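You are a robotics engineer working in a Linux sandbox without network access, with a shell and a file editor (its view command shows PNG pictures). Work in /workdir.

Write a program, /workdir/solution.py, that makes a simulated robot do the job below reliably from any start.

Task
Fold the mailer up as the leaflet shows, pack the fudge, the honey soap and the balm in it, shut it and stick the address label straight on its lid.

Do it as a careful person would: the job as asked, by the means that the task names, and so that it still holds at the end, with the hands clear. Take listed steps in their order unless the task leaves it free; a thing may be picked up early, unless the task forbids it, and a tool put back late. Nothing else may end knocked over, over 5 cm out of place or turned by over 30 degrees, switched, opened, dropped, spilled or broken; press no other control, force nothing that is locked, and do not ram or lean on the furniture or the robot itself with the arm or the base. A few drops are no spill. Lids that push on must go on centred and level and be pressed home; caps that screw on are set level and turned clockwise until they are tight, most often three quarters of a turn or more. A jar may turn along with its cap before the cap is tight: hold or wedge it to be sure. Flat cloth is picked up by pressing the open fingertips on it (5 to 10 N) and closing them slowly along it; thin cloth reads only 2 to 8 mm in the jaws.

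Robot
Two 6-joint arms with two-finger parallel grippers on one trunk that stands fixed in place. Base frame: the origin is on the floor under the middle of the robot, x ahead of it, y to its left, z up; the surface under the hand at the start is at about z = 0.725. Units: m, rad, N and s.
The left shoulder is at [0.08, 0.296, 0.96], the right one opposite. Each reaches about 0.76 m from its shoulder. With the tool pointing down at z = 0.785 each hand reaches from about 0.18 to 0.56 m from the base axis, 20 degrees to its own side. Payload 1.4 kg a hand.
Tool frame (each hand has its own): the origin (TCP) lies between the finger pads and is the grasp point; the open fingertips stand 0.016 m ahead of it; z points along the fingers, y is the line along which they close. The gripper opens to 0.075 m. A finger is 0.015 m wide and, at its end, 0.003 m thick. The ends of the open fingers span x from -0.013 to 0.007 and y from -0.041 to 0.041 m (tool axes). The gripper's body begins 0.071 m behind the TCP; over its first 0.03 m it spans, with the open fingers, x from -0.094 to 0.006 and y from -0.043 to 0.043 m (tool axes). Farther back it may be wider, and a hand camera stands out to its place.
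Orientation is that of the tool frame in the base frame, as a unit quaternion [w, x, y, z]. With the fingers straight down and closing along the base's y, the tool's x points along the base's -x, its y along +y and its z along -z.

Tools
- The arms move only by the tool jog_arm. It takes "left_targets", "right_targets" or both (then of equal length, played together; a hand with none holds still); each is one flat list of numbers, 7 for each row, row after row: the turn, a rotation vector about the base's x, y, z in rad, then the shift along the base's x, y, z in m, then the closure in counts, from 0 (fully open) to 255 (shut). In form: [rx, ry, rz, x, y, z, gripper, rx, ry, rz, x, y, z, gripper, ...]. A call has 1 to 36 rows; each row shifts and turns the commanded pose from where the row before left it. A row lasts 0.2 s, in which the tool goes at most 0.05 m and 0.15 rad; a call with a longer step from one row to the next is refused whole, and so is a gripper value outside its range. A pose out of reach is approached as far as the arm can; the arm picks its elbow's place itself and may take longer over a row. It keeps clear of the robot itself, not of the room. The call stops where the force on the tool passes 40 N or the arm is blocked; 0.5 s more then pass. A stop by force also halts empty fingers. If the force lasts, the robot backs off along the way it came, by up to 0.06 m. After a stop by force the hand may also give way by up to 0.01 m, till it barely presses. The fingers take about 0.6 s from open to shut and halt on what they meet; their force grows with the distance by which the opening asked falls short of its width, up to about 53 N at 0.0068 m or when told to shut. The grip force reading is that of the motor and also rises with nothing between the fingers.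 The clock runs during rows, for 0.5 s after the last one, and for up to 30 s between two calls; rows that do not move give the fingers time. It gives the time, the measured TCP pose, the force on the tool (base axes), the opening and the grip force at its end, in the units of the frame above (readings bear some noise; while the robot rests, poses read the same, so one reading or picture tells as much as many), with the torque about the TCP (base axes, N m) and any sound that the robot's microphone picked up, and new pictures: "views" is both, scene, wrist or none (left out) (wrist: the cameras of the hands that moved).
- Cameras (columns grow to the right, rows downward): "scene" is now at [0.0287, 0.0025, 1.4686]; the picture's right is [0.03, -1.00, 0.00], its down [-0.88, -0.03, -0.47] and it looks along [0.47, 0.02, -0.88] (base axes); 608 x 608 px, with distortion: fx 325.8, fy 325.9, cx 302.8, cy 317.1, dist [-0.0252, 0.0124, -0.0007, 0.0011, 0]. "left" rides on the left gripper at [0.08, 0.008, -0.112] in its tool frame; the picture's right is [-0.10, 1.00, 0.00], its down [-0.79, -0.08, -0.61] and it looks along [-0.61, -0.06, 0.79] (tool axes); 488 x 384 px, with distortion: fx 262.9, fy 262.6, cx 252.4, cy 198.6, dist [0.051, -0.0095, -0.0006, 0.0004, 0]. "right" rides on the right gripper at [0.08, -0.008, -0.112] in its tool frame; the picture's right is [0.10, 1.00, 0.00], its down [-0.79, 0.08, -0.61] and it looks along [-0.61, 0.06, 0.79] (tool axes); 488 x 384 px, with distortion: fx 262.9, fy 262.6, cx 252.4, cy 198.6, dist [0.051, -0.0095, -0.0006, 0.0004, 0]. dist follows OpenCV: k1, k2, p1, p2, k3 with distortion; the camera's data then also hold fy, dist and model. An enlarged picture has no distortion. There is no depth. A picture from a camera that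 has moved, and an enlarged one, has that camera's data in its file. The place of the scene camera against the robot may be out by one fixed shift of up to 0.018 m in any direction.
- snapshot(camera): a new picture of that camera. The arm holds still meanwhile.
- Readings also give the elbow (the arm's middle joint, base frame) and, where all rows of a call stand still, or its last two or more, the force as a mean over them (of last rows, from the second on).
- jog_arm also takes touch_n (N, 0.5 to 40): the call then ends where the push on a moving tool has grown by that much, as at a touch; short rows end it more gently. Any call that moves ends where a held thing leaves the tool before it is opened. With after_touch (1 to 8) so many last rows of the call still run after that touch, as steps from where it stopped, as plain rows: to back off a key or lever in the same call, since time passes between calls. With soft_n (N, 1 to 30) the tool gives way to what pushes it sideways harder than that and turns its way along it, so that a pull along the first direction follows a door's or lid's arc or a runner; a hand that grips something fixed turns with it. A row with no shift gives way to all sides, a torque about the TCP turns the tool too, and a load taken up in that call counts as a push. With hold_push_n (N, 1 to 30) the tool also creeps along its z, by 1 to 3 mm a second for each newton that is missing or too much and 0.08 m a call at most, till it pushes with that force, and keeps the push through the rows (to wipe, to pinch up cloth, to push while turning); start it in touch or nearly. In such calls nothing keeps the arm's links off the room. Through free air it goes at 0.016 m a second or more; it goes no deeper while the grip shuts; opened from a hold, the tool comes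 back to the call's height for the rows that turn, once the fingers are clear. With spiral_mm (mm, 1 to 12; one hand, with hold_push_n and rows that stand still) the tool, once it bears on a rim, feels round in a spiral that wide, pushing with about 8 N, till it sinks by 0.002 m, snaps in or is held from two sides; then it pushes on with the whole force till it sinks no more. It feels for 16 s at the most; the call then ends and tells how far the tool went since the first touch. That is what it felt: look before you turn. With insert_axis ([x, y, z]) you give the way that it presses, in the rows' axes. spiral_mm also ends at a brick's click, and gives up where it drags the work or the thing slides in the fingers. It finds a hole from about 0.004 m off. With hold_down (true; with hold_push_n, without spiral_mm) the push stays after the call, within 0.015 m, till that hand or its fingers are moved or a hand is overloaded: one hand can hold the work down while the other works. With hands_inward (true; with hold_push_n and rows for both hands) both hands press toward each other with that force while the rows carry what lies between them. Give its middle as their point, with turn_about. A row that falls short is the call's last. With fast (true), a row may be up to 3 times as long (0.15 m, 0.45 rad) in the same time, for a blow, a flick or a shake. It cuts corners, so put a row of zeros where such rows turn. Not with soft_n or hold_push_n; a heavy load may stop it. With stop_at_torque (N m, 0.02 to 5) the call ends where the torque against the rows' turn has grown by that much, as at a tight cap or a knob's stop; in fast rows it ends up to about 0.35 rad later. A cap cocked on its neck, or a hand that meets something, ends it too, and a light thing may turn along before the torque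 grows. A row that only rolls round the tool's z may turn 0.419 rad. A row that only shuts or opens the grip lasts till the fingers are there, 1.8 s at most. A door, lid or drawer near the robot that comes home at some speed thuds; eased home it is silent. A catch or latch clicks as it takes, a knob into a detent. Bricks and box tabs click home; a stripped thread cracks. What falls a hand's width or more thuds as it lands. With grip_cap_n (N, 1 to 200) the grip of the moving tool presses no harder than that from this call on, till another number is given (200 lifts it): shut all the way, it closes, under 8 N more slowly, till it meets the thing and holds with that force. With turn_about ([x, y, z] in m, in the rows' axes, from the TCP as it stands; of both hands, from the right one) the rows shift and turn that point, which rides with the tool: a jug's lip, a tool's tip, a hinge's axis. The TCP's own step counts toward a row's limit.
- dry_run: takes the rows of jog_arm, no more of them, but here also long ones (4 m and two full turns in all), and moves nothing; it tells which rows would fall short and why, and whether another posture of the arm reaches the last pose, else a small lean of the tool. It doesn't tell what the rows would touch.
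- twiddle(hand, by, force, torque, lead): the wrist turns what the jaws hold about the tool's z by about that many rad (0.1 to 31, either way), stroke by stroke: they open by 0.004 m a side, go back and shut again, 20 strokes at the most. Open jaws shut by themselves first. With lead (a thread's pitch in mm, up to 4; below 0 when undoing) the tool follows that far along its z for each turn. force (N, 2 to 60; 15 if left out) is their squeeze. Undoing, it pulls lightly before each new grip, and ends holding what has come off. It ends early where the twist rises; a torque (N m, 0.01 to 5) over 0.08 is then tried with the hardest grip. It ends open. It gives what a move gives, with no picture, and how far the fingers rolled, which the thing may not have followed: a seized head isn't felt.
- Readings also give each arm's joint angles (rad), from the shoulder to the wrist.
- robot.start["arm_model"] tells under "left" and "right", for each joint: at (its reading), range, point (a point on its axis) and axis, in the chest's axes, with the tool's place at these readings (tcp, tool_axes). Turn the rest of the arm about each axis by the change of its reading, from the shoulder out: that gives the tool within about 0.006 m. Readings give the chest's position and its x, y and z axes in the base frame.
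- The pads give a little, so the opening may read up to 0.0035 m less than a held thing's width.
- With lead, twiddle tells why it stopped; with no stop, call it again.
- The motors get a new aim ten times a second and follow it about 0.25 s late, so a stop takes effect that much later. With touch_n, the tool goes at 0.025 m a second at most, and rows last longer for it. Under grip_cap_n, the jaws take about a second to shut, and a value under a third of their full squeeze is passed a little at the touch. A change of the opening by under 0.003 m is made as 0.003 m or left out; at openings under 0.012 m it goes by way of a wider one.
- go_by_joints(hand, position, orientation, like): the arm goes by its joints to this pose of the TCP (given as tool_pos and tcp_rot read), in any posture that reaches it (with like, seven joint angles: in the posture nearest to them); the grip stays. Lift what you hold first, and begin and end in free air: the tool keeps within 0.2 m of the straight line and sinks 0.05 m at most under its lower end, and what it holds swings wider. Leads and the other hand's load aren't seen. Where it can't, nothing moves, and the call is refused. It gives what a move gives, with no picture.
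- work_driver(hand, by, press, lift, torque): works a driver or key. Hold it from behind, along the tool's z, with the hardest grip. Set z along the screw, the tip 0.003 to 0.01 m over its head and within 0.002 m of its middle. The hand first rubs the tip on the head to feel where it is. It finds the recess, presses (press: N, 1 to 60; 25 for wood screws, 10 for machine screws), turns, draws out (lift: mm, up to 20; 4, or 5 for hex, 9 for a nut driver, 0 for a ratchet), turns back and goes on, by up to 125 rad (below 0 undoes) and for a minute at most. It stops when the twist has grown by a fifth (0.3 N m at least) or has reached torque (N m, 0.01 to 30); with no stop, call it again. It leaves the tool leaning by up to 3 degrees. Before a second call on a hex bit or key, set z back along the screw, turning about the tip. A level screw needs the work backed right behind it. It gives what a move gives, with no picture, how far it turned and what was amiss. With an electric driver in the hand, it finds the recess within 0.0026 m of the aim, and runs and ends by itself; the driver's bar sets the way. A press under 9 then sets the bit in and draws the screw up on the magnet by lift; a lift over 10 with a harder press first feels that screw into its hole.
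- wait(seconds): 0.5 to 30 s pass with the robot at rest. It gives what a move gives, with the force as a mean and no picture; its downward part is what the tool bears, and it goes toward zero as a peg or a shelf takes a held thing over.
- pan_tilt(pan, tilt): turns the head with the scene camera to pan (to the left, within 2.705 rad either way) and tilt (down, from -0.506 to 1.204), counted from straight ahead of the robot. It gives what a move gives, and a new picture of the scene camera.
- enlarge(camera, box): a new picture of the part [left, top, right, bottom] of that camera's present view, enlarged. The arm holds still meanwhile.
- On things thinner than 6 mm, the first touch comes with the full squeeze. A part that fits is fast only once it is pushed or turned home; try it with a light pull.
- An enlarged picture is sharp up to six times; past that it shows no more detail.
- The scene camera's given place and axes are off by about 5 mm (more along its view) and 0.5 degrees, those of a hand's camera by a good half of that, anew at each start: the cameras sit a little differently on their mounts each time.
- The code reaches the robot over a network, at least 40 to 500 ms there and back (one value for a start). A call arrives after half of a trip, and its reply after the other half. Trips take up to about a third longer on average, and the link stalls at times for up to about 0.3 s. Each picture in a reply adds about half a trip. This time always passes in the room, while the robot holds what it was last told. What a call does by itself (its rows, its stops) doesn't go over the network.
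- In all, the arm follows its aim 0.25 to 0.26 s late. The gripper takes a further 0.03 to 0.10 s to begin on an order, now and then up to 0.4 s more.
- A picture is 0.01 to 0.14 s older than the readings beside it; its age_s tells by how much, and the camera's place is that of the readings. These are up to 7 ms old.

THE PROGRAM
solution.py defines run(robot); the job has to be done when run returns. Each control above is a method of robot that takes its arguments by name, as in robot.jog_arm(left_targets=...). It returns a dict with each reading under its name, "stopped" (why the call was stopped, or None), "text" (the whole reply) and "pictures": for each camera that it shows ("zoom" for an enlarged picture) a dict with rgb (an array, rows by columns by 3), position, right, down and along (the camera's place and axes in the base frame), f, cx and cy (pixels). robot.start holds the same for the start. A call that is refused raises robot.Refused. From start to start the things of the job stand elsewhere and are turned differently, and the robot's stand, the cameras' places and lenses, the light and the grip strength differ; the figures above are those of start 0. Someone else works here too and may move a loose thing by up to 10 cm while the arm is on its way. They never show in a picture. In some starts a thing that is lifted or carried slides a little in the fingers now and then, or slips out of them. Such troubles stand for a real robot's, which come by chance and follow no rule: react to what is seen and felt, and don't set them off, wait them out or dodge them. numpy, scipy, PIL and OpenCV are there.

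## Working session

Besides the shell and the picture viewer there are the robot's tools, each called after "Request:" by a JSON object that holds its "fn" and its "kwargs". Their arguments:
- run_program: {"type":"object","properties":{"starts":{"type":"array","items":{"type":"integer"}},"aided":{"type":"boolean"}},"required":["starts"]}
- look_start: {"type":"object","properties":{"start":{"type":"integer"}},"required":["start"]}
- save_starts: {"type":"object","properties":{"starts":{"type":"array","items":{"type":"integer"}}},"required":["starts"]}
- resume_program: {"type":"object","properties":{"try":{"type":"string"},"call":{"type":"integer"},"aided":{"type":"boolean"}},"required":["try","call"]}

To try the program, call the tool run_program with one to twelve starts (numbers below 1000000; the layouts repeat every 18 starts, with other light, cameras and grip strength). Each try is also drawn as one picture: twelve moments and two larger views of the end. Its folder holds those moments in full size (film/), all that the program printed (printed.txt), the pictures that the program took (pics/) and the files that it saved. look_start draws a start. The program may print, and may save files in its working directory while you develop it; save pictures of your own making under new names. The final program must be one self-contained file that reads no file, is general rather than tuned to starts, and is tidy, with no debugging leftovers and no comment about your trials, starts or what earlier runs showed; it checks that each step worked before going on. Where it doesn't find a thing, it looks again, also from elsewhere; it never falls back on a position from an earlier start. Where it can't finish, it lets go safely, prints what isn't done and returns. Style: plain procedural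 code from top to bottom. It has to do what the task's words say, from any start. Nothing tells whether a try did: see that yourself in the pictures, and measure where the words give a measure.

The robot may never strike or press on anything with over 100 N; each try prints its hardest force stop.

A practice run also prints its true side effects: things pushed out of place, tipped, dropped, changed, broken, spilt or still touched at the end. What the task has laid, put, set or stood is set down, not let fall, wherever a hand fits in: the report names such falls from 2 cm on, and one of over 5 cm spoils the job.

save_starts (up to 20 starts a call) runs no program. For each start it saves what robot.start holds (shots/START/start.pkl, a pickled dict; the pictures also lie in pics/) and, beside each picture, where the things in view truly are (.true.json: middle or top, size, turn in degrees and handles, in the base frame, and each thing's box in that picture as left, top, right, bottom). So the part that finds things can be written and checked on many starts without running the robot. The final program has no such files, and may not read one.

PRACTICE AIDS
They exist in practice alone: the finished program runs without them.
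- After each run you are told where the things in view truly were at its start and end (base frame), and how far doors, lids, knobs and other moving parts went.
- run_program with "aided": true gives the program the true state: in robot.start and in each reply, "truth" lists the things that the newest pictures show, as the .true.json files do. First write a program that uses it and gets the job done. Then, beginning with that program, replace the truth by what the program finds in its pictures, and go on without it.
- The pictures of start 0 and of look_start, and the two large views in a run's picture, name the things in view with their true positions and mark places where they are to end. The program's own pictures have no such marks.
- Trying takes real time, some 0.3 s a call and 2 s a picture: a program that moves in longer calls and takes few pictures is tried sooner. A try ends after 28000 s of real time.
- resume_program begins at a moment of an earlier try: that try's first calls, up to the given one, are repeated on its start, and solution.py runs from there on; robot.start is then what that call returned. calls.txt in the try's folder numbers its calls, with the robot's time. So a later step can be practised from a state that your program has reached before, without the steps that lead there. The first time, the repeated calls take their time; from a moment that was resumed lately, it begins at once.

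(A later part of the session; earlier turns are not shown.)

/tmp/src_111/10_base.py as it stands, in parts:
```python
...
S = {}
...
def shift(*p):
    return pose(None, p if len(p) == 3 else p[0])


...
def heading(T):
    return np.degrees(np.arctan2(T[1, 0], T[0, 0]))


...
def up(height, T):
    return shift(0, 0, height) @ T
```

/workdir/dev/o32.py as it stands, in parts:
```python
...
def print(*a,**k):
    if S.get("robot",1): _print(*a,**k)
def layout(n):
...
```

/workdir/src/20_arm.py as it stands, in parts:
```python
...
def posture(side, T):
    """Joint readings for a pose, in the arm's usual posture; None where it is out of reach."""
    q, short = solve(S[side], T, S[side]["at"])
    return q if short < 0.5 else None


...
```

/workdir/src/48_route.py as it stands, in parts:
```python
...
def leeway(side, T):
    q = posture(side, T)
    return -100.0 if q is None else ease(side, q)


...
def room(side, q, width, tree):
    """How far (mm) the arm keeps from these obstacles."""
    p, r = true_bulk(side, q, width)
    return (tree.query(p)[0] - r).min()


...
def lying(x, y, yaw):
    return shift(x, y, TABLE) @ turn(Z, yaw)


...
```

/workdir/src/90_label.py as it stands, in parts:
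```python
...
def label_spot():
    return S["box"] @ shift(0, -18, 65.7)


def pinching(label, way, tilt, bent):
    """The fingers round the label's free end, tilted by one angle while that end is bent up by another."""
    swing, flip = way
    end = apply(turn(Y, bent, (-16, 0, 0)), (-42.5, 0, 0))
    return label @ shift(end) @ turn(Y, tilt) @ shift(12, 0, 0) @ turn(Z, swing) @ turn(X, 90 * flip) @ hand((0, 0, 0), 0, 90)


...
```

```bash
cd /workdir && cat src/10_base.py src/20_arm.py src/50_start.py src/46_things.py | cut -c1-220
```

```text
"""Fold a roll-end mailer, pack it, shut it and label it.

Poses are 4x4 matrices. Lengths are in millimetres and angles in degrees, except at the robot's interface.
The mailer's frame lies under the middle of its floor: u towards the lid, v to the left, w up.
"""
import contextlib
import itertools
import re

import cv2
import numpy as np
from scipy.ndimage import map_coordinates
from scipy.spatial import cKDTree

SIDES = ("left", "right")
SIGN = {"left": 1, "right": -1}
OTHER = {"left": "right", "right": "left"}
TABLE = 725.0
TIP = 16.0
OPEN = 75.0
JOINTS = [0, 1, 3, 4, 5, 6]
STIFFNESS = np.array([500, 500, 350, 18, 13, 11.0])
X, Y, Z = np.eye(3)
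S = {}


class Failed(Exception):
    """A step did not work."""


def expect(condition, complaint):
    if not condition:
        raise Failed(complaint)


# ---------------------------------------------------------------- geometry

def vec(*a):
    return np.array(a, float)


def unit(v):
    v = np.asarray(v, float)
    return v / np.linalg.norm(v, axis=-1, keepdims=True)


def rodrigues(w):
    return cv2.Rodrigues(np.asarray(w, float))[0]


def rotvec(R):
    w = 0.5 * vec(R[2, 1] - R[1, 2], R[0, 2] - R[2, 0], R[1, 0] - R[0, 1])
    s, c = np.linalg.norm(w), 0.5 * (R[0, 0] + R[1, 1] + R[2, 2] - 1)
    if s < 1e-6:
        return w if c > 0 else cv2.Rodrigues(np.ascontiguousarray(R[:3, :3]))[0].ravel()
    return w * np.arctan2(s, c) / s


def pose(R=None, p=(0, 0, 0)):
    T = np.eye(4)
    if R is not None:
        T[:3, :3] = R[:3, :3]
    T[:3, 3] = p
    return T


def shift(*p):
    return pose(None, p if len(p) == 3 else p[0])


def turn(axis, degrees, about=(0, 0, 0)):
    R = rodrigues(unit(axis) * np.radians(degrees))
    return pose(R, about - R @ np.asarray(about, float))


def twist(x):
    return pose(rodrigues(x[:3]), x[3:6])


def inv(T):
    return pose(T[:3, :3].T, -T[:3, :3].T @ T[:3, 3])


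def apply(T, points):
    return np.asarray(points, float) @ T[:3, :3].T + T[:3, 3]


def squared_up(R):
    u, _, vt = np.linalg.svd(np.asarray(R, float))
    return u @ vt


def blend(A, B, s):
    R = rodrigues(s * rotvec(B[:3, :3] @ A[:3, :3].T)) @ A[:3, :3]
    return pose(R, A[:3, 3] + s * (B[:3, 3] - A[:3, 3]))


def gap(A, B):
    """Distance (mm) and angle (degrees) between two poses."""
    return np.linalg.norm(A[:3, 3] - B[:3, 3]), np.degrees(np.linalg.norm(rotvec(A[:3, :3] @ B[:3, :3].T)))


def heading(T):
    return np.degrees(np.arctan2(T[1, 0], T[0, 0]))


def wrap(degrees, period=360.0):
    return (degrees + period / 2) % period - period / 2


def hand(p, yaw=0.0, pitch=0.0, roll=0.0):
    """Pose of the fingertips at p. With no angles they point down and the hand's camera is on the -x side.

    yaw turns the hand about the vertical, pitch swings the tips away from the camera's side,
    roll swings them to the hand's left.
    """
    down = pose(np.diag([-1.0, 1.0, -1.0]))
    return shift(p) @ turn(Z, yaw) @ turn(Y, -pitch) @ turn(X, roll) @ down


def gauss_newton(residuals, x, steps, rounds=6):
    """Least squares with numeric derivatives; returns the solution and its normal matrix."""
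    x = np.array(x, float)
    for _ in range(rounds):
        r = residuals(x)
        J = np.stack([(residuals(x + d) - r) / s for d, s in zip(np.diag(steps), steps)], 1)
        x -= np.linalg.solve(J.T @ J, J.T @ r)
    return x, J.T @ J


def up(height, T):
    return shift(0, 0, height) @ T


# ---------------------------------------------------------------- arms

def read_arm(start, side):
    """Kinematic model of an arm. Its tool point is the middle of the fingertips."""
    m = start["arm_model"][side]
    chest = 1e3 * np.array(start["chest position"])
    tcp = pose(squared_up(np.array(m["tool_axes"]).T), 1e3 * np.array(m["tcp"]) + chest)
    arm = {"at": np.array(m["at"])[JOINTS], "range": np.array(m["range"])[JOINTS],
           "point": 1e3 * np.array(m["point"])[JOINTS] + chest, "axis": unit(np.array(m["axis"])[JOINTS]),
           "tip": tcp @ shift(0, 0, TIP), "error": np.zeros(18), "views": [], "width": OPEN, "lost": False, "load": []}
    arm["eye"] = inv(arm["tip"]) @ given_camera(start["pictures"][side])
    arm["aim"] = np.array(start[side + "_joint angles"])[JOINTS]
    arm["sent"] = read_tcp(start, side)
    return arm


def read_tcp(reply, side):
    w, *v = reply[side + "_tcp_rot"]
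    n = np.linalg.norm(v)
    return pose(rodrigues(np.array(v) / n * 2 * np.arctan2(n, w)), 1e3 * np.array(reply[side + "_tool_pos"]))


def chain(arm, q):
    """Fingertip pose, joint points and joint axes of the nominal arm."""
    R, t, points, axes = np.eye(3), np.zeros(3), [], []
    for point, axis, angle in zip(arm["point"], arm["axis"], q - arm["at"]):
        points.append(R @ point + t)
        axes.append(R @ axis)
        R = R @ rodrigues(axis * angle)
        t = points[-1] - R @ point
    return pose(R, t) @ arm["tip"], np.array(points), np.array(axes)


def mount(arm, error):
    return shift(arm["point"][0]) @ twist(error[6:12]) @ shift(-arm["point"][0])


def true_tip(arm, q, error=None):
    error = arm["error"] if error is None else error
    return mount(arm, error) @ chain(arm, q + error[:6])[0]


def true_eye(arm, q, error=None):
    error = arm["error"] if error is None else error
    return true_tip(arm, q, error) @ arm["eye"] @ twist(error[12:])


def solve(arm, T, q=None):
    """Joint readings that truly bring the fingertips to T, and how far (mm) they fall short."""
    offset = arm["error"][:6]
    goal = inv(mount(arm, arm["error"])) @ T
    q = np.array(arm["aim"] if q is None else q)
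    low, high = arm["range"].T + [[0.02], [-0.02]]
    for _ in range(40):
        now, points, axes = chain(arm, q + offset)
        e = np.r_[goal[:3, 3] - now[:3, 3], 150 * rotvec(goal[:3, :3] @ now[:3, :3].T)]
        if np.linalg.norm(e) < 0.02:
            break
        J = np.vstack([np.cross(axes, now[:3, 3] - points).T, 150 * axes.T])
        step = J.T @ np.linalg.solve(J @ J.T + 25 * np.eye(6), e)
        q = np.clip(q + step * min(1, 0.4 / np.abs(step).max()), low, high)
    return q, np.linalg.norm(e)


def joints(side):
    return np.array(S["reply"][side + "_joint angles"])[JOINTS] if S["robot"] else S[side]["aim"]


def tip(side):
    """Where the fingertips truly are."""
    return true_tip(S[side], joints(side))


def aim(side):
    """Where the fingertips were last told to be."""
    return true_tip(S[side], S[side]["aim"])


def lag(side):
    return gap(tip(side), aim(side))[0]


def opening(side):
    return 1e3 * S["reply"][side + "_gripper_width"]


def force(side):
    return np.array(S["reply"][side + "_contact_force"])


def posture(side, T):
    """Joint readings for a pose, in the arm's usual posture; None where it is out of reach."""
    q, short = solve(S[side], T, S[side]["at"])
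    return q if short < 0.5 else None


def place_and_width(item, place, width):
    """A path's items are poses (reached in a straight line), joint readings, openings, or pairs of a place and an opening."""
    return item if isinstance(item, tuple) else (place, item) if np.isscalar(item) else (item, width)


def waypoints(side, path, speed):
    """Cuts a path into rows of joint readings and opening, beginning with the present ones."""
    arm = S[side]
    T, width, q = aim(side), arm["width"], arm["aim"]
    rows = [np.r_[q, width]]
    for item in path:
        place, goal_width = place_and_width(item, T, width)
        by_joints, start = place.ndim == 1, q
        goal = true_tip(arm, place) if by_joints else place
        far, angle = gap(T, goal)
        if by_joints:
            passed = [true_tip(arm, start + s * (place - start)) for s in np.linspace(0, 1, 9)]
            far, angle = 8 * np.max([gap(A, B) for A, B in zip(passed, passed[1:])], 0)
        count = max(1, int(np.ceil(max(far / (0.2 * speed), angle / min(8.0, 0.2 * speed), abs(goal_width - width) / 25) - 1e-3)))
        for s in np.arange(1, count + 1) / count:
            q, short = (start + s * (place - start), 0) if by_joints else solve(arm, blend(T, goal, s), q)
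            expect(short < 8, f"the {side} hand cannot reach {np.round(goal[:3, 3])}")
            rows.append(np.r_[q, width + (goal_width - width) * s])
        T, width = goal, goal_width
    return np.array(rows)


def targets(side, rows):
    """The robot's relative rows for these joint readings and openings."""
    arm, flat = S[side], []
    for row in rows:
        T = chain(arm, row[:6])[0] @ shift(0, 0, -TIP)
        w, d = rotvec(T[:3, :3] @ arm["sent"][:3, :3].T), (T[:3, 3] - arm["sent"][:3, 3]) / 1e3
        w, d = w * min(1, 0.149 / (np.linalg.norm(w) + 1e-9)), d * min(1, 0.0498 / (np.linalg.norm(d) + 1e-9))
        arm["sent"] = pose(rodrigues(w) @ arm["sent"][:3, :3], arm["sent"][:3, 3] + 1e3 * d)
        arm["aim"], arm["width"] = row[:6], row[6]
        flat += [*map(float, w), *map(float, d), float(np.clip(255 * (1 - row[6] / OPEN), 0, 255))]
    return flat


def move(paths, speed=150.0, settle=0, **options):
    """Plays a path for one hand or both ({side: path}); the shorter one is stretched to end with the other.

    A call that is cut short leaves the robot's command where the hand is. Where that came only from easing a pinch, the rest is played on.
    """
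    if not S["robot"]:
        return mime(paths)
    plans = {side: waypoints(side, paths.get(side, ()), speed) for side in SIDES}
    count = max(len(rows) for rows in plans.values()) - 1
    shares = np.r_[np.arange(1, count + 1) / count, np.ones(settle)]
    plans = {side: np.stack([np.interp(shares, np.linspace(0, 1, len(rows)), column) for column in rows.T], 1) for side, rows in plans.items()}
    moving, first, stops = list(paths), 0, 0
    while (left := len(shares) - first) > 0:
        size = int(np.ceil(left / np.ceil(left / 36)))
        reply = S["reply"] = S["robot"].jog_arm(**options, **{side + "_targets": targets(side, plans[side][first:first + size]) for side in moving})
        S["clicks"] += reply["text"].count("click")
        if reply["stopped"]:
            row = re.search(r"row (\d+)", reply["stopped"])
            moving, size, stops = SIDES, int(row[1]) - 1 if row else size - 1, stops + 1
        if reply["stopped"] or any("out of reach" in key for key in reply):
            for side in moving:
                S[side].update(aim=joints(side), sent=chain(S[side], joints(side))[0] @ shift(0, 0, -TIP), lost=True)
        if reply["stopped"]:
            expect("left the tool" in reply["stopped"] and stops < 3 and not S["left"]["load"], reply["stopped"])
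        first += size


def go(side, *path, **options):
    move({side: path}, **options)


def pause(seconds):
    if S["robot"]:
        S["reply"] = S["robot"].wait(seconds=seconds)


# ---------------------------------------------------------------- getting ready

def find(name):
    """Looks for a thing on the table, if need be with the nearer arm elsewhere and the head turned, and notes the room it takes."""
    side = "right" if name == "label" else "left"
    T = spot_thing(snapshot("scene"), name)
    for x, y, z, pan in ((180, 600, 1060, 0.3), (450, 300, 1020, -0.2), (330, 250, 1000, 0.5)):
        if T is None:
            travel({side: hand((x, SIGN[side] * y, z), SIGN[side] * 30, 35)})
            T = spot_thing(turned_head(SIGN[side] * pan), name)
            turned_head(0)
    expect(T is not None, f"the {name} was not found")
    quality, closer = fit_thing(close_up(apply(T, shape_of(name)), 20), name, T, (4, 2, 1, 0.4))
    T = closer if quality > 0.5 else T
    if name == "label":
        T = T @ turn(Z, wrap(heading(T), 180) - heading(T))
        S["things"].update(feeder=block(T @ shift(39, 0, 0), 116, 120, 75), label=block(T @ shift(-30, 0, 66), 25, 60, 9))
    else:
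        S["things"][name] = block(T, *GOODS[name][:2], 18)
    S["seen"][name] = T
    print("   found", name, T[:2, 3], round(heading(T)), round(quality, 2))  #D
    return T


def turned_head(pan):
    S["reply"] = S["robot"].pan_tilt(pan=S["head"][0] + pan, tilt=S["head"][1])
    return view_of(S["reply"]["pictures"]["scene"], "scene")


def begin(robot):
    """Parks the arms and finds everything. The flat blank sets the frame in which all is measured."""
    S.update(robot=robot, reply=robot.start, head=robot.start["head pan, tilt"], scene=np.eye(4), angles={}, firm=set(), things={}, seen={},
             clicks=0, inside=set(), **{side: read_arm(robot.start, side) for side in SIDES})
    move({side: [(park_pose(side), 0.0)] for side in SIDES}, speed=220)
    for _ in range(3):
        S["overview"] = snapshot("scene")
        S["box"] = search_blank(S["overview"])
        if S["box"] is not None:
            view = close_up(apply(S["box"], edge_points(RIM)[0]), 15)
            if found := locate_camera(view, S["box"], (20, 12, 8, 5, 3, 3)):
                break
    else:
        raise Failed("the flat mailer was not found")
    S["scene"], S["overview"]["pose"] = found[0] @ inv(view["pose"]), found[0]
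    survey_table(S["overview"])
    for name in THINGS:
        find(name)


VIEWS = [(0, 0, 0), (-60, 0, 0), (-110, 0, 0), (-90, 0, 35), (-40, -30, 0), (0, 0, -45), (0, 30, 0), (0, 0, 40), (50, 0, -35), (70, 0, 0),
         (40, -25, 0), (0, 15, -20)]


def calibrate(side, views):
    """Looks at the flat blank from these yaws, pitches and rolls, to learn where the hand truly is."""
    arm, sign = S[side], SIGN[side]
    tree, blank, known = cKDTree(np.vstack(list(S["things"].values()))), S["box"], (list(arm["views"]), arm["error"])
    for yaw, pitch, roll in views:
        eye = hand((0, 0, 0), sign * yaw, pitch, sign * roll) @ arm["eye"]
        for (u, v), far in itertools.product(((20, 30), (110, 40), (0, 110), (-30, 0)), (260, 300, 220, 340)):
            T = pose(eye, apply(S["box"], (u, sign * v, 0)) - far * eye[:3, :3] @ unit((0, -0.25, 1))) @ inv(arm["eye"])
            q = posture(side, T) if T[2, 3] > TABLE + 100 else None
            if q is not None and ease(side, q) > 4 and room(side, q, 0.0, tree) > 35:
                travel({side: T}, 0.0)
                view = snapshot(side)
                if found := locate_camera(view, S["box"]):
                    arm["views"].append((view["joints"], *found))
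                    fit_arm(side)
                break
    print(side, len(arm["views"]), np.round(np.degrees(arm["error"][:9]), 2), np.round(arm["error"][9:12], 1), np.round(arm["error"][15:], 1))  #D
    park(side)
    locate_mailer()
    print("   blank", np.round(gap(blank, S["box"]), 1))  #D
    if max(gap(blank, S["box"])) > 3:
        arm["views"], arm["error"] = known
        raise Failed("the mailer has been moved")
    S["box"] = blank
    expect(len(arm["views"]) >= 4, f"the {side} hand's camera did not make out the mailer")


# ---------------------------------------------------------------- finding the other things

THINGS = {  # colour, length, width, height of the top face, thickness of what has that colour
    "fudge": ("purple", 89, 47, 18, 18), "soap": ("green", 68, 43, 18, 18), "balm": ("white", 43, 43, 18, 0), "label": ("white", 85, 60, 75, 0)}
GRID = np.arange(100, 901, 2.0), np.arange(-700, 701, 2.0)


def colour(view, name):
    """How much (0 to 1) each pixel has this colour. White is judged against the table's brightness."""
    if name not in view:
        r, g, b = np.log(cv2.GaussianBlur(view["rgb"], (0, 0), 0.6) + 4).transpose(2, 0, 1)
        red, blue = r - g, b - g
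        teal = np.minimum(-red - 0.15, blue + 0.2) / 0.1
        dim = np.median(r[teal > 0.5]) if np.mean(teal > 0.5) > 0.02 else np.percentile(r, 20)
        view.update(purple=(np.minimum(red + 0.15, blue) - 0.1) / 0.12, green=(np.minimum(-red, -blue) - 0.08) / 0.15, teal=teal,
                    white=np.minimum((r - dim - 0.45) / 0.45, (0.38 - np.maximum(np.abs(red), np.abs(blue))) / 0.15))
    return np.clip(view[name], 0, 1)


def shape_of(name):
    _, length, width, top, thick = THINGS[name]
    around = np.radians(np.arange(0, 360, 15))
    outline = np.c_[np.cos(around), np.sin(around)] if length == width else np.array([(1, 1), (1, -1), (-1, -1), (-1, 1)])
    return np.array([(*p, w) for p in outline * (length / 2, width / 2) for w in (top, top - thick)])


def contrast(view, image, points, band):
    """How much more of the colour lies just inside the outline of these points than just outside it."""
    hull = cv2.convexHull(project(view, points).astype(np.float32))[:, 0]
    sides = np.roll(hull, -1, 0) - hull
    lengths = np.linalg.norm(sides, axis=1) + 1e-6
    spots = (hull + sides * np.linspace(0.08, 0.92, 9)[:, None, None, None]
             + (sides[:, ::-1] * (1, -1) / lengths[:, None]) * band * vec(-1, -0.4, 0.4, 1)[:, None, None])
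    return np.nan_to_num(vec(0.5, 0.5, -0.5, -0.5) @ sample(image, spots)).mean(0) @ lengths / lengths.sum()


def fit_thing(view, name, T, steps=(8, 4, 2, 1, 0.4)):
    """Shifts and turns a thing from T till its outline matches; gives the quality of the match and the pose.

    A hand's camera is near enough to tell its distance as well.
    """
    shape, image = shape_of(name), colour(view, THINGS[name][0])
    scale = np.linalg.norm(np.diff(project(view, apply(T, [(0, 0, 18), (0, 1, 18)])), axis=0))
    for step in steps:
        def rated(T):
            return contrast(view, image, apply(T, shape), max(1.5, 1.5 * step * scale, 1.5 * scale)), T

        axes = [X, Y] + [unit(apply(inv(T), view["pose"][:3, 3]) - shape.mean(0))] * (view["camera"] != "scene" and step < 4)
        tries = [shift(s * step * axis) for s in (1, -1) for axis in axes] + [turn(Z, s * 1.5 * step) for s in (1, -1) if name != "balm"]
        best = max((rated(T @ turn(Z, a)) for a in range(0, 180 if step == 8 and name != "balm" else 1, 15)), key=lambda found: found[0])
        while (better := max((rated(best[1] @ D) for D in tries), key=lambda found: found[0]))[0] > best[0] + 1e-4:
            best = better
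        T = best[1]
    return best


def spot_thing(view, name):
    """The best match for a thing anywhere in a picture; None where there is none."""
    tint, length, width, top, _ = THINGS[name]
    image = colour(view, tint)
    r = np.hypot(*np.meshgrid(*[np.arange(-70, 71, 2.0)] * 2))
    inner, outer = r < width / 2, np.abs(r - np.hypot(length, width * (length != width)) / 2 - 11) < 5
    flat = from_above(view, image, shift(0, 0, TABLE + top), *GRID)
    score = cv2.filter2D(flat, -1, (inner / inner.sum() - outer / outer.sum()).astype(np.float32))
    found = []
    while len(found) < 3 and score.max() > 0.3:
        i, j = np.unravel_index(score.argmax(), score.shape)
        found.append(fit_thing(view, name, shift(GRID[0][i], GRID[1][j], TABLE)))
        cv2.circle(score, (int(j), int(i)), 25, 0, -1)
    quality, T = max(found, key=lambda found: found[0], default=(0, None))
    return T if quality > 0.5 else None


def outlines(view, image):
    """Convex outlines on the table of the patches that have a colour, the largest first."""
    flat = from_above(view, image, shift(0, 0, TABLE), *GRID)
    flat = cv2.morphologyEx((flat > 0.5).astype(np.uint8), cv2.MORPH_OPEN, np.ones((5, 5), np.uint8))
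    patches = sorted(cv2.findContours(flat, cv2.RETR_EXTERNAL, cv2.CHAIN_APPROX_SIMPLE)[0], key=cv2.contourArea, reverse=True)
    return [np.c_[GRID[0][p[:, 0, 1]], GRID[1][p[:, 0, 0]]].astype(np.float32) for p in patches if cv2.contourArea(p) > 1500]


def survey_table(view):
    """Notes the part of the table that is in sight and the leaflet that stands on it."""
    S["table"] = cv2.convexHull(np.vstack(outlines(view, colour(view, "teal"))))
    for patch in outlines(view, colour(view, "white")):
        if abs(patch[:, 1].mean()) < 400 and patch[:, 0].mean() > 550:
            hull = cv2.approxPolyDP(cv2.convexHull(patch), 6, True)[:, 0]
            a, b = max(zip(hull, np.roll(hull, -1, 0)), key=lambda e: abs(e[0][1] - e[1][1]) - 1.5 * (e[0][0] + e[1][0]))
            foot = shift(*(a + b) / 2, TABLE) @ turn(Z, wrap(np.degrees(np.arctan2(*(b - a)[::-1])) - 90, 180))
            S["things"]["leaflet"] = block(foot @ turn(Y, 12), 0, np.linalg.norm(b - a), 280)
            return
```

```bash
cd /workdir && cat src/60_handling.py src/80_shut.py dev/o45.py dev/o32.py dev/o43.py | cut -c1-220
```

```text
# ---------------------------------------------------------------- ways of handling card

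FINGERS = np.array([(x, y * np.interp(h, (0, 15, 28, 42, 58), (3, 5, 8, 13, 19)), -h) for h in range(0, 60, 2) for y in (-1, 1)
                    for x in np.linspace(7, -4 - 0.97 * h, 8)])


def on(name, angle, point):
    """Where a point given on the flat blank lies in the mailer's frame, when its panel is folded by this angle."""
    return apply(panel_pose(name, {**S["angles"], name: angle}), point)


def from_side(side, p, behind, above, spin=0.0):
    """The hand reaching in to p from its own side, its wrist swung by these angles towards the lid and upwards."""
    sign = SIGN[side]
    return S["box"] @ hand(p, -sign * behind, 0, -sign * (90 - above)) @ turn(Z, sign * spin)


def touching(name, angle, point, T):
    """The shut hand, turned as T, with its tips at a point of a folded panel and backed off till it only touches the outside."""
    panel = S["box"] @ panel_pose(name, {**S["angles"], name: angle})
    T = pose(T, apply(panel, (*point, CARD / 2)))
    p = apply(inv(panel) @ T, FINGERS)
    outline = PANELS[name][3].astype(np.float32)
    over = np.array([cv2.pointPolygonTest(outline, (float(u), float(v)), False) >= 0 for u, v, _ in p])
    return shift(-panel[:3, 2] * np.max(p[over, 2])) @ T


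def reached(side, T):
    q, short = solve(S[side], T, joints(side))
    expect(short < 8, f"the {side} hand cannot reach {np.round(T[:3, 3])}")
    return q


def expect_grip(side, width, slack, what):
    if S["robot"]:
        expect(abs(opening(side) - width) < slack, f"the {side} hand does not hold the {what} (it is {opening(side):.1f} mm open)")


def lead(side, T, width=None, steady=False, **options):
    """Goes to a pose against a load, ahead of it by as much as the soft joints are now behind.

    With steady, the other hand, which holds the mailer, makes up for what it has given way.
    """
    other = OTHER[side]
    paths = {side: [(reached(side, T) + S[side]["aim"] - joints(side), S[side]["width"] if width is None else width)]}
    if steady:
        paths[other] = [S[other]["aim"] + S["steady"]["joints"] - joints(other)]
    move(paths, **{"speed": 80, **options})


def relax(side, *path):
    """Takes the load off both hands after a steadied push."""
    move({side: path, OTHER[side]: [S["steady"]["aim"]] * len(path)}, speed=60)


def loaded(side, T, push, point=(0, 0, 0)):
    """Joint aims that make the soft arm rest at T while a point of the hand pushes with this force (N)."""
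    q = reached(side, T)
    now, points, axes = chain(S[side], q)
    return q + np.cross(axes, (apply(now, point) - points) / 1e3) @ push / STIFFNESS


def bear_down(side, spot, load, aside=0.0):
    """From a place without load just above a spot, presses down on it with about this force, and with another aside."""
    if not S["robot"]:
        return go(side, spot)
    free = force(side)[2]
    go(side, loaded(side, up(-load / 12, spot), aside - 0.8 * load * Z), speed=40, settle=2)
    for _ in range(4):
        missing = load - (force(side)[2] - free)
        if abs(missing) < 1.5 + 0.1 * load:
            break
        go(side, up(-np.clip(missing / 4, -2, 3), aim(side)), speed=20, settle=2)


def hold(side, spot, load, aside=0.0):
    """Presses the shut fingers on a spot of the mailer, which follows them as far as they slide."""
    travel({side: up(80, spot)}, 0.0)
    go(side, up(6, spot), settle=1)
    bear_down(side, spot, load, aside)
    S["box"] = shift((tip(side) - spot)[:3, 3] * (1, 1, 0)) @ S["box"]


def ease_off(*sides, rise=60):
    """Lets the arms' springs relax and lifts the hands."""
    move({side: [up(2, tip(side)), up(10, tip(side))] for side in sides}, speed=50)
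    move({side: [up(rise, aim(side))] for side in sides}, speed=200)


def drag(goal, spots):
    """Slides the mailer over the table under the fingertips, set down at these spots (u, v, yaw and pitch of a left hand)."""
    spots = {side: S["box"] @ hand((u, SIGN[side] * v, CARD), SIGN[side] * yaw, pitch) for side, (u, v, yaw, pitch) in spots.items()}
    travel({side: up(90, spot) for side, spot in spots.items()}, 0.0)
    move({side: [up(6, spot)] for side, spot in spots.items()}, settle=1)
    for side, spot in spots.items():
        bear_down(side, spot, 9)
    ends = {side: goal @ inv(S["box"]) @ tip(side) for side in spots}
    for _ in range(3 if S["robot"] else 1):
        move({side: [shift((end - tip(side))[:3, 3] * (1, 1, 0)) @ aim(side)] for side, end in ends.items()}, speed=60, settle=1)
    ease_off(*spots)
    S["box"] = blend(S["box"], goal, 0.85)


def bring(goal):
    """Drags the mailer to a place, round whatever stands in its way."""
    def sweep(via):
        for A, B in ((S["box"], via), (via, goal)):
            for s in (0.2, 0.4, 0.6, 0.8):
                mind(blend(A, B, s))

    if "front" in S["angles"]:
        choices = list(itertools.product((-5,), (175, 155, 200), (-90, -75), (14, 30)))
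    elif S["angles"]:
        choices = list(itertools.product((-5,), (125, 175, 70), (-90, -75), (14, 0, 30)))
    else:
        choices = list(itertools.product((30, -30), (125, 175, 70), (0, -45, -90, 45), (14, 0, 30)))
    for _ in range(6):
        far, angle = gap(S["box"], goal)
        if far < 8 and angle < 3:
            return
        vias = [goal] + [via for via in (pose(goal, S["box"][:3, 3]), pose(S["box"], goal[:3, 3])) if angle > 8 and far > 20]
        via, spots = min(vias, key=lambda via: rehearse(lambda: sweep(via))[0] + 10 * (via is not goal)), {}
        for side in SIDES:
            spots[side] = least_cramped(choices, lambda spot: drag(via, {**spots, side: spot}))
        print("  drag", spots, via is goal, rehearse(lambda: sweep(via))[0], rehearse(lambda: drag(via, spots))[0])  #D
        drag(via, spots)
        park(*SIDES)
        locate_mailer()
        show(); truth()  #D
    expect(gap(S["box"], goal)[0] < 15, "the mailer did not slide where it should")


def take_handle(side):
    """Pinches the raised front wall, stands it upright and holds the mailer down by it."""
    def grip(angle):
        return S["box"] @ turn(Y, angle - 90, (-56.5, 0, CARD / 2)) @ hand((-56.5, SIGN[side] * 38, 27), -SIGN[side] * 90, 33)

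    G = grip(S["angles"]["front"])
    travel({side: up(40, G @ shift(0, 0, -45))}, 36.0)
    go(side, G @ shift(0, 0, -45), G, speed=100, settle=1)
    go(side, 0.0, settle=3, grip_cap_n=200)
    expect_grip(side, 4, 3, "front wall")
    go(side, grip(90), speed=40, settle=1)
    S["angles"]["front"] = 90.0
    bear_down(side, grip(90), 10)
    look_at_mailer()
    S["handle"] = inv(S["box"]) @ tip(side)
    st("handle", side); show()  #D


def pinch_side_wall(side, pitch):
    G = S["box"] @ hand((-33, SIGN[side] * 88.5, 42) if pitch > 20 else (-22, SIGN[side] * 88.5, 34), 0, pitch)
    travel({side: up(100, G)}, 34.0)
    go(side, G, speed=100, settle=1)
    go(side, 0.0, settle=3, grip_cap_n=25)
    expect_grip(side, 9.5, 3.5, "side wall")
    return G


def take_side_wall(side, pitch):
    """Holds the mailer down by a finished side wall."""
    bear_down(side, pinch_side_wall(side, pitch), 12)
    look_at_mailer()
    S["handle"] = inv(S["box"]) @ tip(side)
    S["steady"] = {"joints": joints(side), "aim": S[side]["aim"]}
    st("wall", side); show()  #D


def leave_handle(side):
    go(side, tip(side), speed=40)
    go(side, 28.0, settle=1, grip_cap_n=200)
    go(side, aim(side) @ shift(0, 0, -70), speed=150)
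    park(side)
    look_at_mailer()


def carry_tray(side, pitch, goal):
    G = pinch_side_wall(side, pitch)
    end = goal @ inv(S["box"]) @ G
    go(side, up(8, G), up(8, end), end, speed=80, settle=1)
    S["box"] = goal
    leave_handle(side)


def move_mailer(goal):
    """Carries the mailer by a finished side wall, or drags it if it has none."""
    ways = [(side, pitch) for side in SIDES if f"{side} inner" in S["firm"] for pitch in (30, 22 if "tuck" in S["firm"] else 8)]
    if not ways:
        return bring(goal)
    for _ in range(2):
        if max(gap(S["box"], goal)) > 5:
            carry_tray(*least_cramped(ways, lambda way: carry_tray(*way, goal)), goal)
            show(); truth()  #D


def retreat():
    """Lets go gently and takes both hands away. A good that is still held goes back where it came from."""
    if S["left"]["load"] and opening("left") > 40:
        go("left", pose(tip("left"), (*tip("left")[:2, 3], TABLE + 110)))
        travel({"left": up(40, S["picked"])})
        go("left", S["picked"], speed=60, settle=1)
    S["left"]["load"] = []
    away = [side for side in SIDES if gap(tip(side), park_pose(side))[0] > 30]
    for side in away:
        go(side, tip(side), speed=40)
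        go(side, min(OPEN, opening(side) + 18) if opening(side) > 0.2 else 0.0, grip_cap_n=200, settle=1)
        q = solve(S[side], aim(side) @ shift(0, 0, -35))[0]
        go(side, q, solve(S[side], up(60, true_tip(S[side], q)), q)[0], speed=80)
    park(*SIDES)


# ---------------------------------------------------------------- shutting

def hold_by_rim(side):
    """Holds the mailer down by the top of a side wall, clear of the lid's way."""
    spot = from_side(side, (-10, SIGN[side] * 89, 68), -8, 52)
    travel({side: up(60, spot)}, 0.0)
    go(side, up(5, spot), settle=1)
    lead(side, up(5, spot), settle=1)
    bear_down(side, spot, 10)
    st("rim", side)  #D


def shut_lid(side):
    """One finger draws the lid forward; the other bends the tuck flap in, so that it goes down behind the front wall."""
    def outside(name, lid, tuck, r):
        return on_lid(name, (228.6 + r, SIGN[side] * 8, 0), back=90, lid=lid, tuck=tuck)

    def drawing(lid, lean, width=OPEN):
        along = vec(-np.sin(np.radians(lean)), 0, np.cos(np.radians(lean)))
        p = outside("lid", lid, 0, -19) if lid > lean else outside("lid", lid, 0, 2) - 21 * along
        return across(p, lean, side, 18) @ shift(0, -SIGN[side] * width / 2, 0), width

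    def squeezing(lid, tuck):
        du, _, dw = outside("lid", lid, tuck, -19) - outside("tuck", lid, tuck, 28)
        return drawing(lid, np.degrees(np.arctan2(dw, du)), float(np.hypot(du, dw)))

    def gently(T, width):
        lead(side, T, width, settle=1)
        st(width, side)  #D
        expect(not S["robot"] or force(side)[2] < 13, "the lid has jammed")

    start = S["angles"]["lid"]
    behind = drawing(start - 7, 15)[0]
    travel({side: up(70, behind)}, OPEN)
    go(side, behind, speed=100, settle=1)
    st("behind", side)  #D
    for state in ((0, 15), (15, 10), (28, 5), (40, 0), (48, -6), (50, -8, 52.0)):
        if state[0] > min(start, 45):
            gently(*drawing(*state))
    for state in ((50, 78), (51, 92)):
        gently(*squeezing(*state))
    ease_off(OTHER[side])
    for state in ((52, 106), (54, 120), (62, 120), (71, 114)):
        gently(*squeezing(*state))
    for state in ((73, 22, 35.0), (76, 14, 40.0), (83, 8, 42.0)):
        gently(*drawing(*state))
    for lid in (90, 92):
        lead(side, *drawing(lid, 5, 42.0), settle=1)
        st(lid, side)  #D
    pause(8)
    st("held", side)  #D
    ease_off(side)
    S["angles"].update(back=90.0, lid=90.0, tuck=90.0)
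    park(*SIDES)
    look_at_mailer({"lid": 60.0}, {"lid": 20.0}, {"lid": -15.0}, lid=10)
    show(); truth()  #D
    expect(S["angles"]["lid"] > 83, "the lid is not shut")
exec(open('/workdir/dev/o32.py').read().split('if __name__=="__main__":\n    layout')[0])
def load(run,mark):
    S.clear(); S.update(pickle.load(open(f'/workdir/runs/{run}/state_{mark}.pkl','rb'))[1]); S["robot"]=1
def table(label,tilts=range(15,76,10)):
    for flip in (-1,1):
        for swing in range(-90,91,15):
            row=[]
            for tilt in tilts:
                G=pinching(label,(swing,flip),tilt,0)
                row.append(min(leeway("right",T) for T in (G,up(55,G),shift(-28*label[:3,0])@G)))
            tree=cKDTree(S["things"]["feeder"]); G=pinching(label,(swing,flip),35,0); q=posture("right",G)
            if max(row)>-25: print(flip,swing,[round(r) for r in row], q is not None and round(room("right",q,29,tree)))
if __name__=="__main__":
    load("114_start33","shut"); print(S["right"]["error"][9:12],S["seen"]["label"][:3,3])
    table(up(75,S["seen"]["label"])); print("lid"); table(label_spot())
exec(open('/workdir/dev/o24.py').read().split('if __name__')[0])
import traceback,time
DEBUG,WHY=1,[]
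def truth(*a,**k):pass
st=show=photo=lab=goods=truth
_print=print
def print(*a,**k):
    if S.get("robot",1): _print(*a,**k)
def layout(n):
    s=pickle.load(open(f'/workdir/shots/{n}/start.pkl','rb'))
    S.clear(); S.update(robot=1,reply=s,scene=np.eye(4),angles={},firm=set(),things={},seen={},clicks=0,**{sd:read_arm(s,sd) for sd in SIDES})
    for sd in SIDES: S[sd]["aim"]=posture(sd,park_pose(sd))
    survey_table(view_of(s["pictures"]["scene"],"scene"))
    t=things(n); l=t['address label']; T=shift(*1e3*np.array(l['centre'][:2]),TABLE)@turn(Z,l['yaw']+90)
    S["things"].update(feeder=block(T @ shift(39, 0, 0), 116, 120, 75), label=block(T @ shift(-30, 0, 66), 25, 60, 9)); S["seen"]["label"]=T
    S["box"]=lying(*1e3*np.array(t['mailer']['centre'][:2]),t['mailer']['yaw']+90)
    return t
A1={"back":86.,"lid":-28.,"left wing":28.,"left back ear":-25.,"right back ear":-25.}
A2={**A1,"front":82.,"back":78.,"left front ear":-14.,"right front ear":-14.}
A3={**A2,"right front ear":88.,"right back ear":88.}
A4={**A3,"left front ear":88.,"left back ear":88.,"front":88.,"back":88.,**{f"left {n}":90. for n in("outer","top","inner")}}
A5={**A4,**{f"right {n}":90. for n in("outer","top","inner")}}
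A6={**A5,"lid":-20.,"tuck":78.}
A7={**A6,"right wing":93.,"lid":-15.}
A8={**A7,"left wing":93.}
STAGES={"back":(back_wall_steps,{}),"front":(raise_front_wall,A1),"rears":(right_ear_steps,A2),"lside":(left_side_steps,A3),"rside":(right_side_steps,A4),
 "pack":(over_tray,A5),"tuck":(tuck_steps,A5),"rwing":(lambda:wing_steps("right"),A6),"lwing":(lambda:wing_steps("left"),A7),"shut":(lid_steps,A8)}
if __name__=="__main__":
    layout(0); S["things"]={}; S["table"]=np.array([[[0,-900]],[[1000,-900]],[[1000,900]],[[0,900]]],np.float32)
    out={}
    for name in sys.argv[1:]:
        steps,A=STAGES[name]; t0=time.time()
        for p in itertools.product(range(280,461,20),range(-60,181,30),(-30,-15,0,15,30)):
            c,sw=rehearse(steps,80,box=lying(*p),angles=A)
            if c<80: out[p]=(c,np.vstack(sw).astype(np.float32))
        pickle.dump(out,open(f'/tmp/map_{name}.pkl','wb')); print(name,len(out),time.time()-t0); out={}
exec(open('/workdir/dev/o32.py').read().split('if __name__=="__main__":\n    layout')[0])
DEBUG=0
US={"back":(315,-14,3),"tray":(385,11,0),"front":(385,11,0),"rears":(385,11,0),"lside":(395,11,0),"rside":(400,11,0),"pack":(392,15,0),"tuck":(392,12,0),"rwing":(356,42,0),"lwing":(368,-18,0),"shut":(368,-18,0)}
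STAGES["tray"]=(tray_steps,A1); STAGES["shut"]=(last_steps,A8)
for n in map(int,sys.argv[1].split(",")):
    layout(n); out=[]; t0=time.time()
    for name in (sys.argv[2:] or US):
        steps,A=STAGES[name]; S["angles"]=dict(A)
        if name=="shut": S["way"]=label_way()
        DEBUG=0; g=best_place(steps,vec(*US[name]),things=dict(S["things"])); moved=g is not S["box"]; S["box"]=g
        DEBUG=1; c=rehearse(steps,box=g)[0]
        out.append(f"{name}{'>' if moved else '='}{g[0,3]:.0f},{g[1,3]:.0f},{heading(g):.0f}:{c:.0f}"+(str([(w[0],w[1][1:3],w[2],w[3]) if len(w)>2 else w for w in sorted(WHY,reverse=True)[:2]]) if c>60 else ""))
    _print(n,round(time.time()-t0)," ".join(out),flush=True)
```

```bash
cd /workdir && cat > dev/o46.py <<'E'
exec(open('/workdir/dev/o32.py').read().split('if __name__=="__main__":\n    layout')[0])
def low(label,way,tree=None):
    for tilt in range(15,71,5):
        G=pinching(label,way,tilt,0)
        Ts=(G,up(55,G),shift(-28*label[:3,0])@G)
        if all(leeway("right",T)>4 for T in Ts):
            if tree is None or room("right",posture("right",G),20,tree)>-2: return tilt
    return None
SW=range(-90,91,15)
print("      ", " ".join(f"{s:3d}" for s in SW),"|"," ".join(f"{s:3d}" for s in SW))
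for n in range(18):
    layout(n); L=up(75,S["seen"]["label"]); tree=cKDTree(S["things"]["feeder"])
    print(f"{n:2d}    "," | ".join(" ".join(f"{low(L,(s,f),tree) or '.':>3}" for s in SW) for f in (-1,1)), L[:2,3].round(), round(heading(L)))
for p in [(368,-18,0),(368,-18,20),(368,-18,-20),(400,0,0),(400,0,20),(400,0,-20),(400,-60,0),(400,-60,20),(430,0,0),(430,0,20),(430,60,0),(430,60,20),(430,60,35)]:
    S["box"]=lying(*p); L=label_spot()
    print(f"lid   "," | ".join(" ".join(f"{low(L,(s,f)) or '.':>3}" for s in SW) for f in (-1,1)), p)
E
python dev/o46.py
```

```text
       -90 -75 -60 -45 -30 -15   0  15  30  45  60  75  90 | -90 -75 -60 -45 -30 -15   0  15  30  45  60  75  90
 0       .   .   .  25  15  15  15  25  35  40  45  45   . |   .   .   .   .   .   .   .  35  40  40   .   .   . [ 464. -336.] -33
 1       .   .   .  15  15  15  20  40  55  55  45   .   . |   .   .   .   .   .   .  70  55  50  40   .   .   . [ 413. -265.] -17
 2       .   .   .  40  40  45  55   .   .   .   .   .   . |   .   .   .   .   .   .   .   .   .   .   .   .   . [ 325. -293.] -32
 3       .   .  15  35  40  45  55  65   .   .   .   .   . |   .   .   .   .   .  65  70   .  60   .   .   .   . [ 340. -417.] -28
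 4       .   .  15  20  25  25  20  15   .   .   .   .   . |   .  25  25  25  25  20  15  15  15  15   .   .   . [ 572. -241.] 29
 5       .   .   .  35  40  45  50  60  65  60   .   .   . |   .   .   .   .   .  70  65  60  50  55   .   .   . [ 359. -339.] -20
 6       .   .   .   .  15  15  15  20  30  40  45  55   . |   .   .   .   .   .   .   .  30  35  40   .   .   . [ 489. -233.] -26
 7       .   .   .  30  20   .   .   .   .   .   .   .   . |   .  55  35  20  15  15  15  15   .   .   .   .   . [ 557. -433.] 36
 8       .   .   .   .  15  15  15  20  30  40  45  60   . |   .   .   .   .   .   .   .   .  35  40   .   .   . [ 494. -265.] -31
 9       .   .   .   .  35  30  35  40  30  50   .   .   . |   .   .   .   .   .   .   .   .   .   .   .   .   . [ 390. -190.] -34
10       .   .   .  15  15  15  15  25  30  35  35  30   . |   .   .   .   .   .  20  25  30  30  25   .   .   . [ 521. -294.] -21
11       .   .  15  25  25  30  25  20   .   .   .   .   . |   .  20  25  30  30  25  20  15  15  15   .   .   . [ 537. -329.] 15
12       .   .   .   .   .   .   .   .   .   .   .   .   . |   .   .   .  70  30  40  35  25  25   .   .   .   . [ 389. -358.] 37
13       .   .   .  45  45  45   .   .   .   .   .   .   . |   .  45  50  50  40  30  15  15  15  25   .   .   . [ 426. -395.] 14
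14       .   .  15  20  20  20  15  15   .   .   .   .   . |   .  30  25  25  20  15  15  15  15   .   .   .   . [ 586. -429.] 15
15       .   .   .   .   .   .   .   .   .   .   .   .   . |   .   .   .   .   .   .   .  45  45  45   .   .   . [ 301. -318.] 33
16       .   .   .  55  65  65   .   .   .   .   .   .   . |   .  40  70  70  65  45  45  40  35  35   .   .   . [ 371. -367.] 16
17       .   .   .  40  50  60  60  70   .   .   .   .   . |   .   .   .  55  60  60  45  40  40  40   .   .   . [ 368. -361.] 2
lid      .   .   .   .  40  40  40  40  40  45  55   .   . |   .   .   .   .   .   .   .   .   .   .   .   .   . (368, -18, 0)
lid      .   .   .  45  50  45  40  35  35  40  35  25   . |   .   .   .   .   .   .  45  40  40  30   .   .   . (368, -18, 20)
lid      .   .   .   .   .  45  50  55  40  45  60   .   . |   .   .   .   .   .   .   .   .   .   .   .   .   . (368, -18, -20)
lid      .   .   .   .  30  30  35  35  35  40  50   .   . |   .   .   .   .   .   .   .   .  35  45   .   .   . (400, 0, 0)
lid      .   .   .  25  30  35  30  30  35  35  30  25   . |   .   .   .   .   .   .  30  30  30  30   .   .   . (400, 0, 20)
lid      .   .   .   .   .  35  35  30  35  40  50   .   . |   .   .   .   .   .   .   .   .   .   .   .   .   . (400, 0, -20)
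lid      .   .   .   .  30  30  35  35  35  45  50   .   . |   .   .   .   .   .   .   .   .  40  45   .   .   . (400, -60, 0)
lid      .   .   .  25  30  35  30  35  35  35  25   .   . |   .   .   .   .   .  30  35  35  30  25  15   .   . (400, -60, 20)
lid      .   .   .   .  15  15  20  25  25  35  45   .   . |   .   .   .   .   .   .   .  25  35  40   .   .   . (430, 0, 0)
lid      .   .   .  15  15  20  25  25  30  30  25  15   . |   .   .   .   .   .  20  25  30  30  25  15   .   . (430, 0, 20)
lid      .   .   .   .   .  15  20  20  25  30  40   .   . |   .   .   .   .   .   .   .   .  30  35   .   .   . (430, 60, 0)
lid      .   .   .  15  15  20  20  25  25  30  30  25   . |   .   .   .   .   .  20  20  25  25  25  15   .   . (430, 60, 20)
lid      .   .   .  15  20  25  20  25  25  20  15   .   . |   .   .   .   .  20  20  25  20  20  15  15   .   . (430, 60, 35)
```

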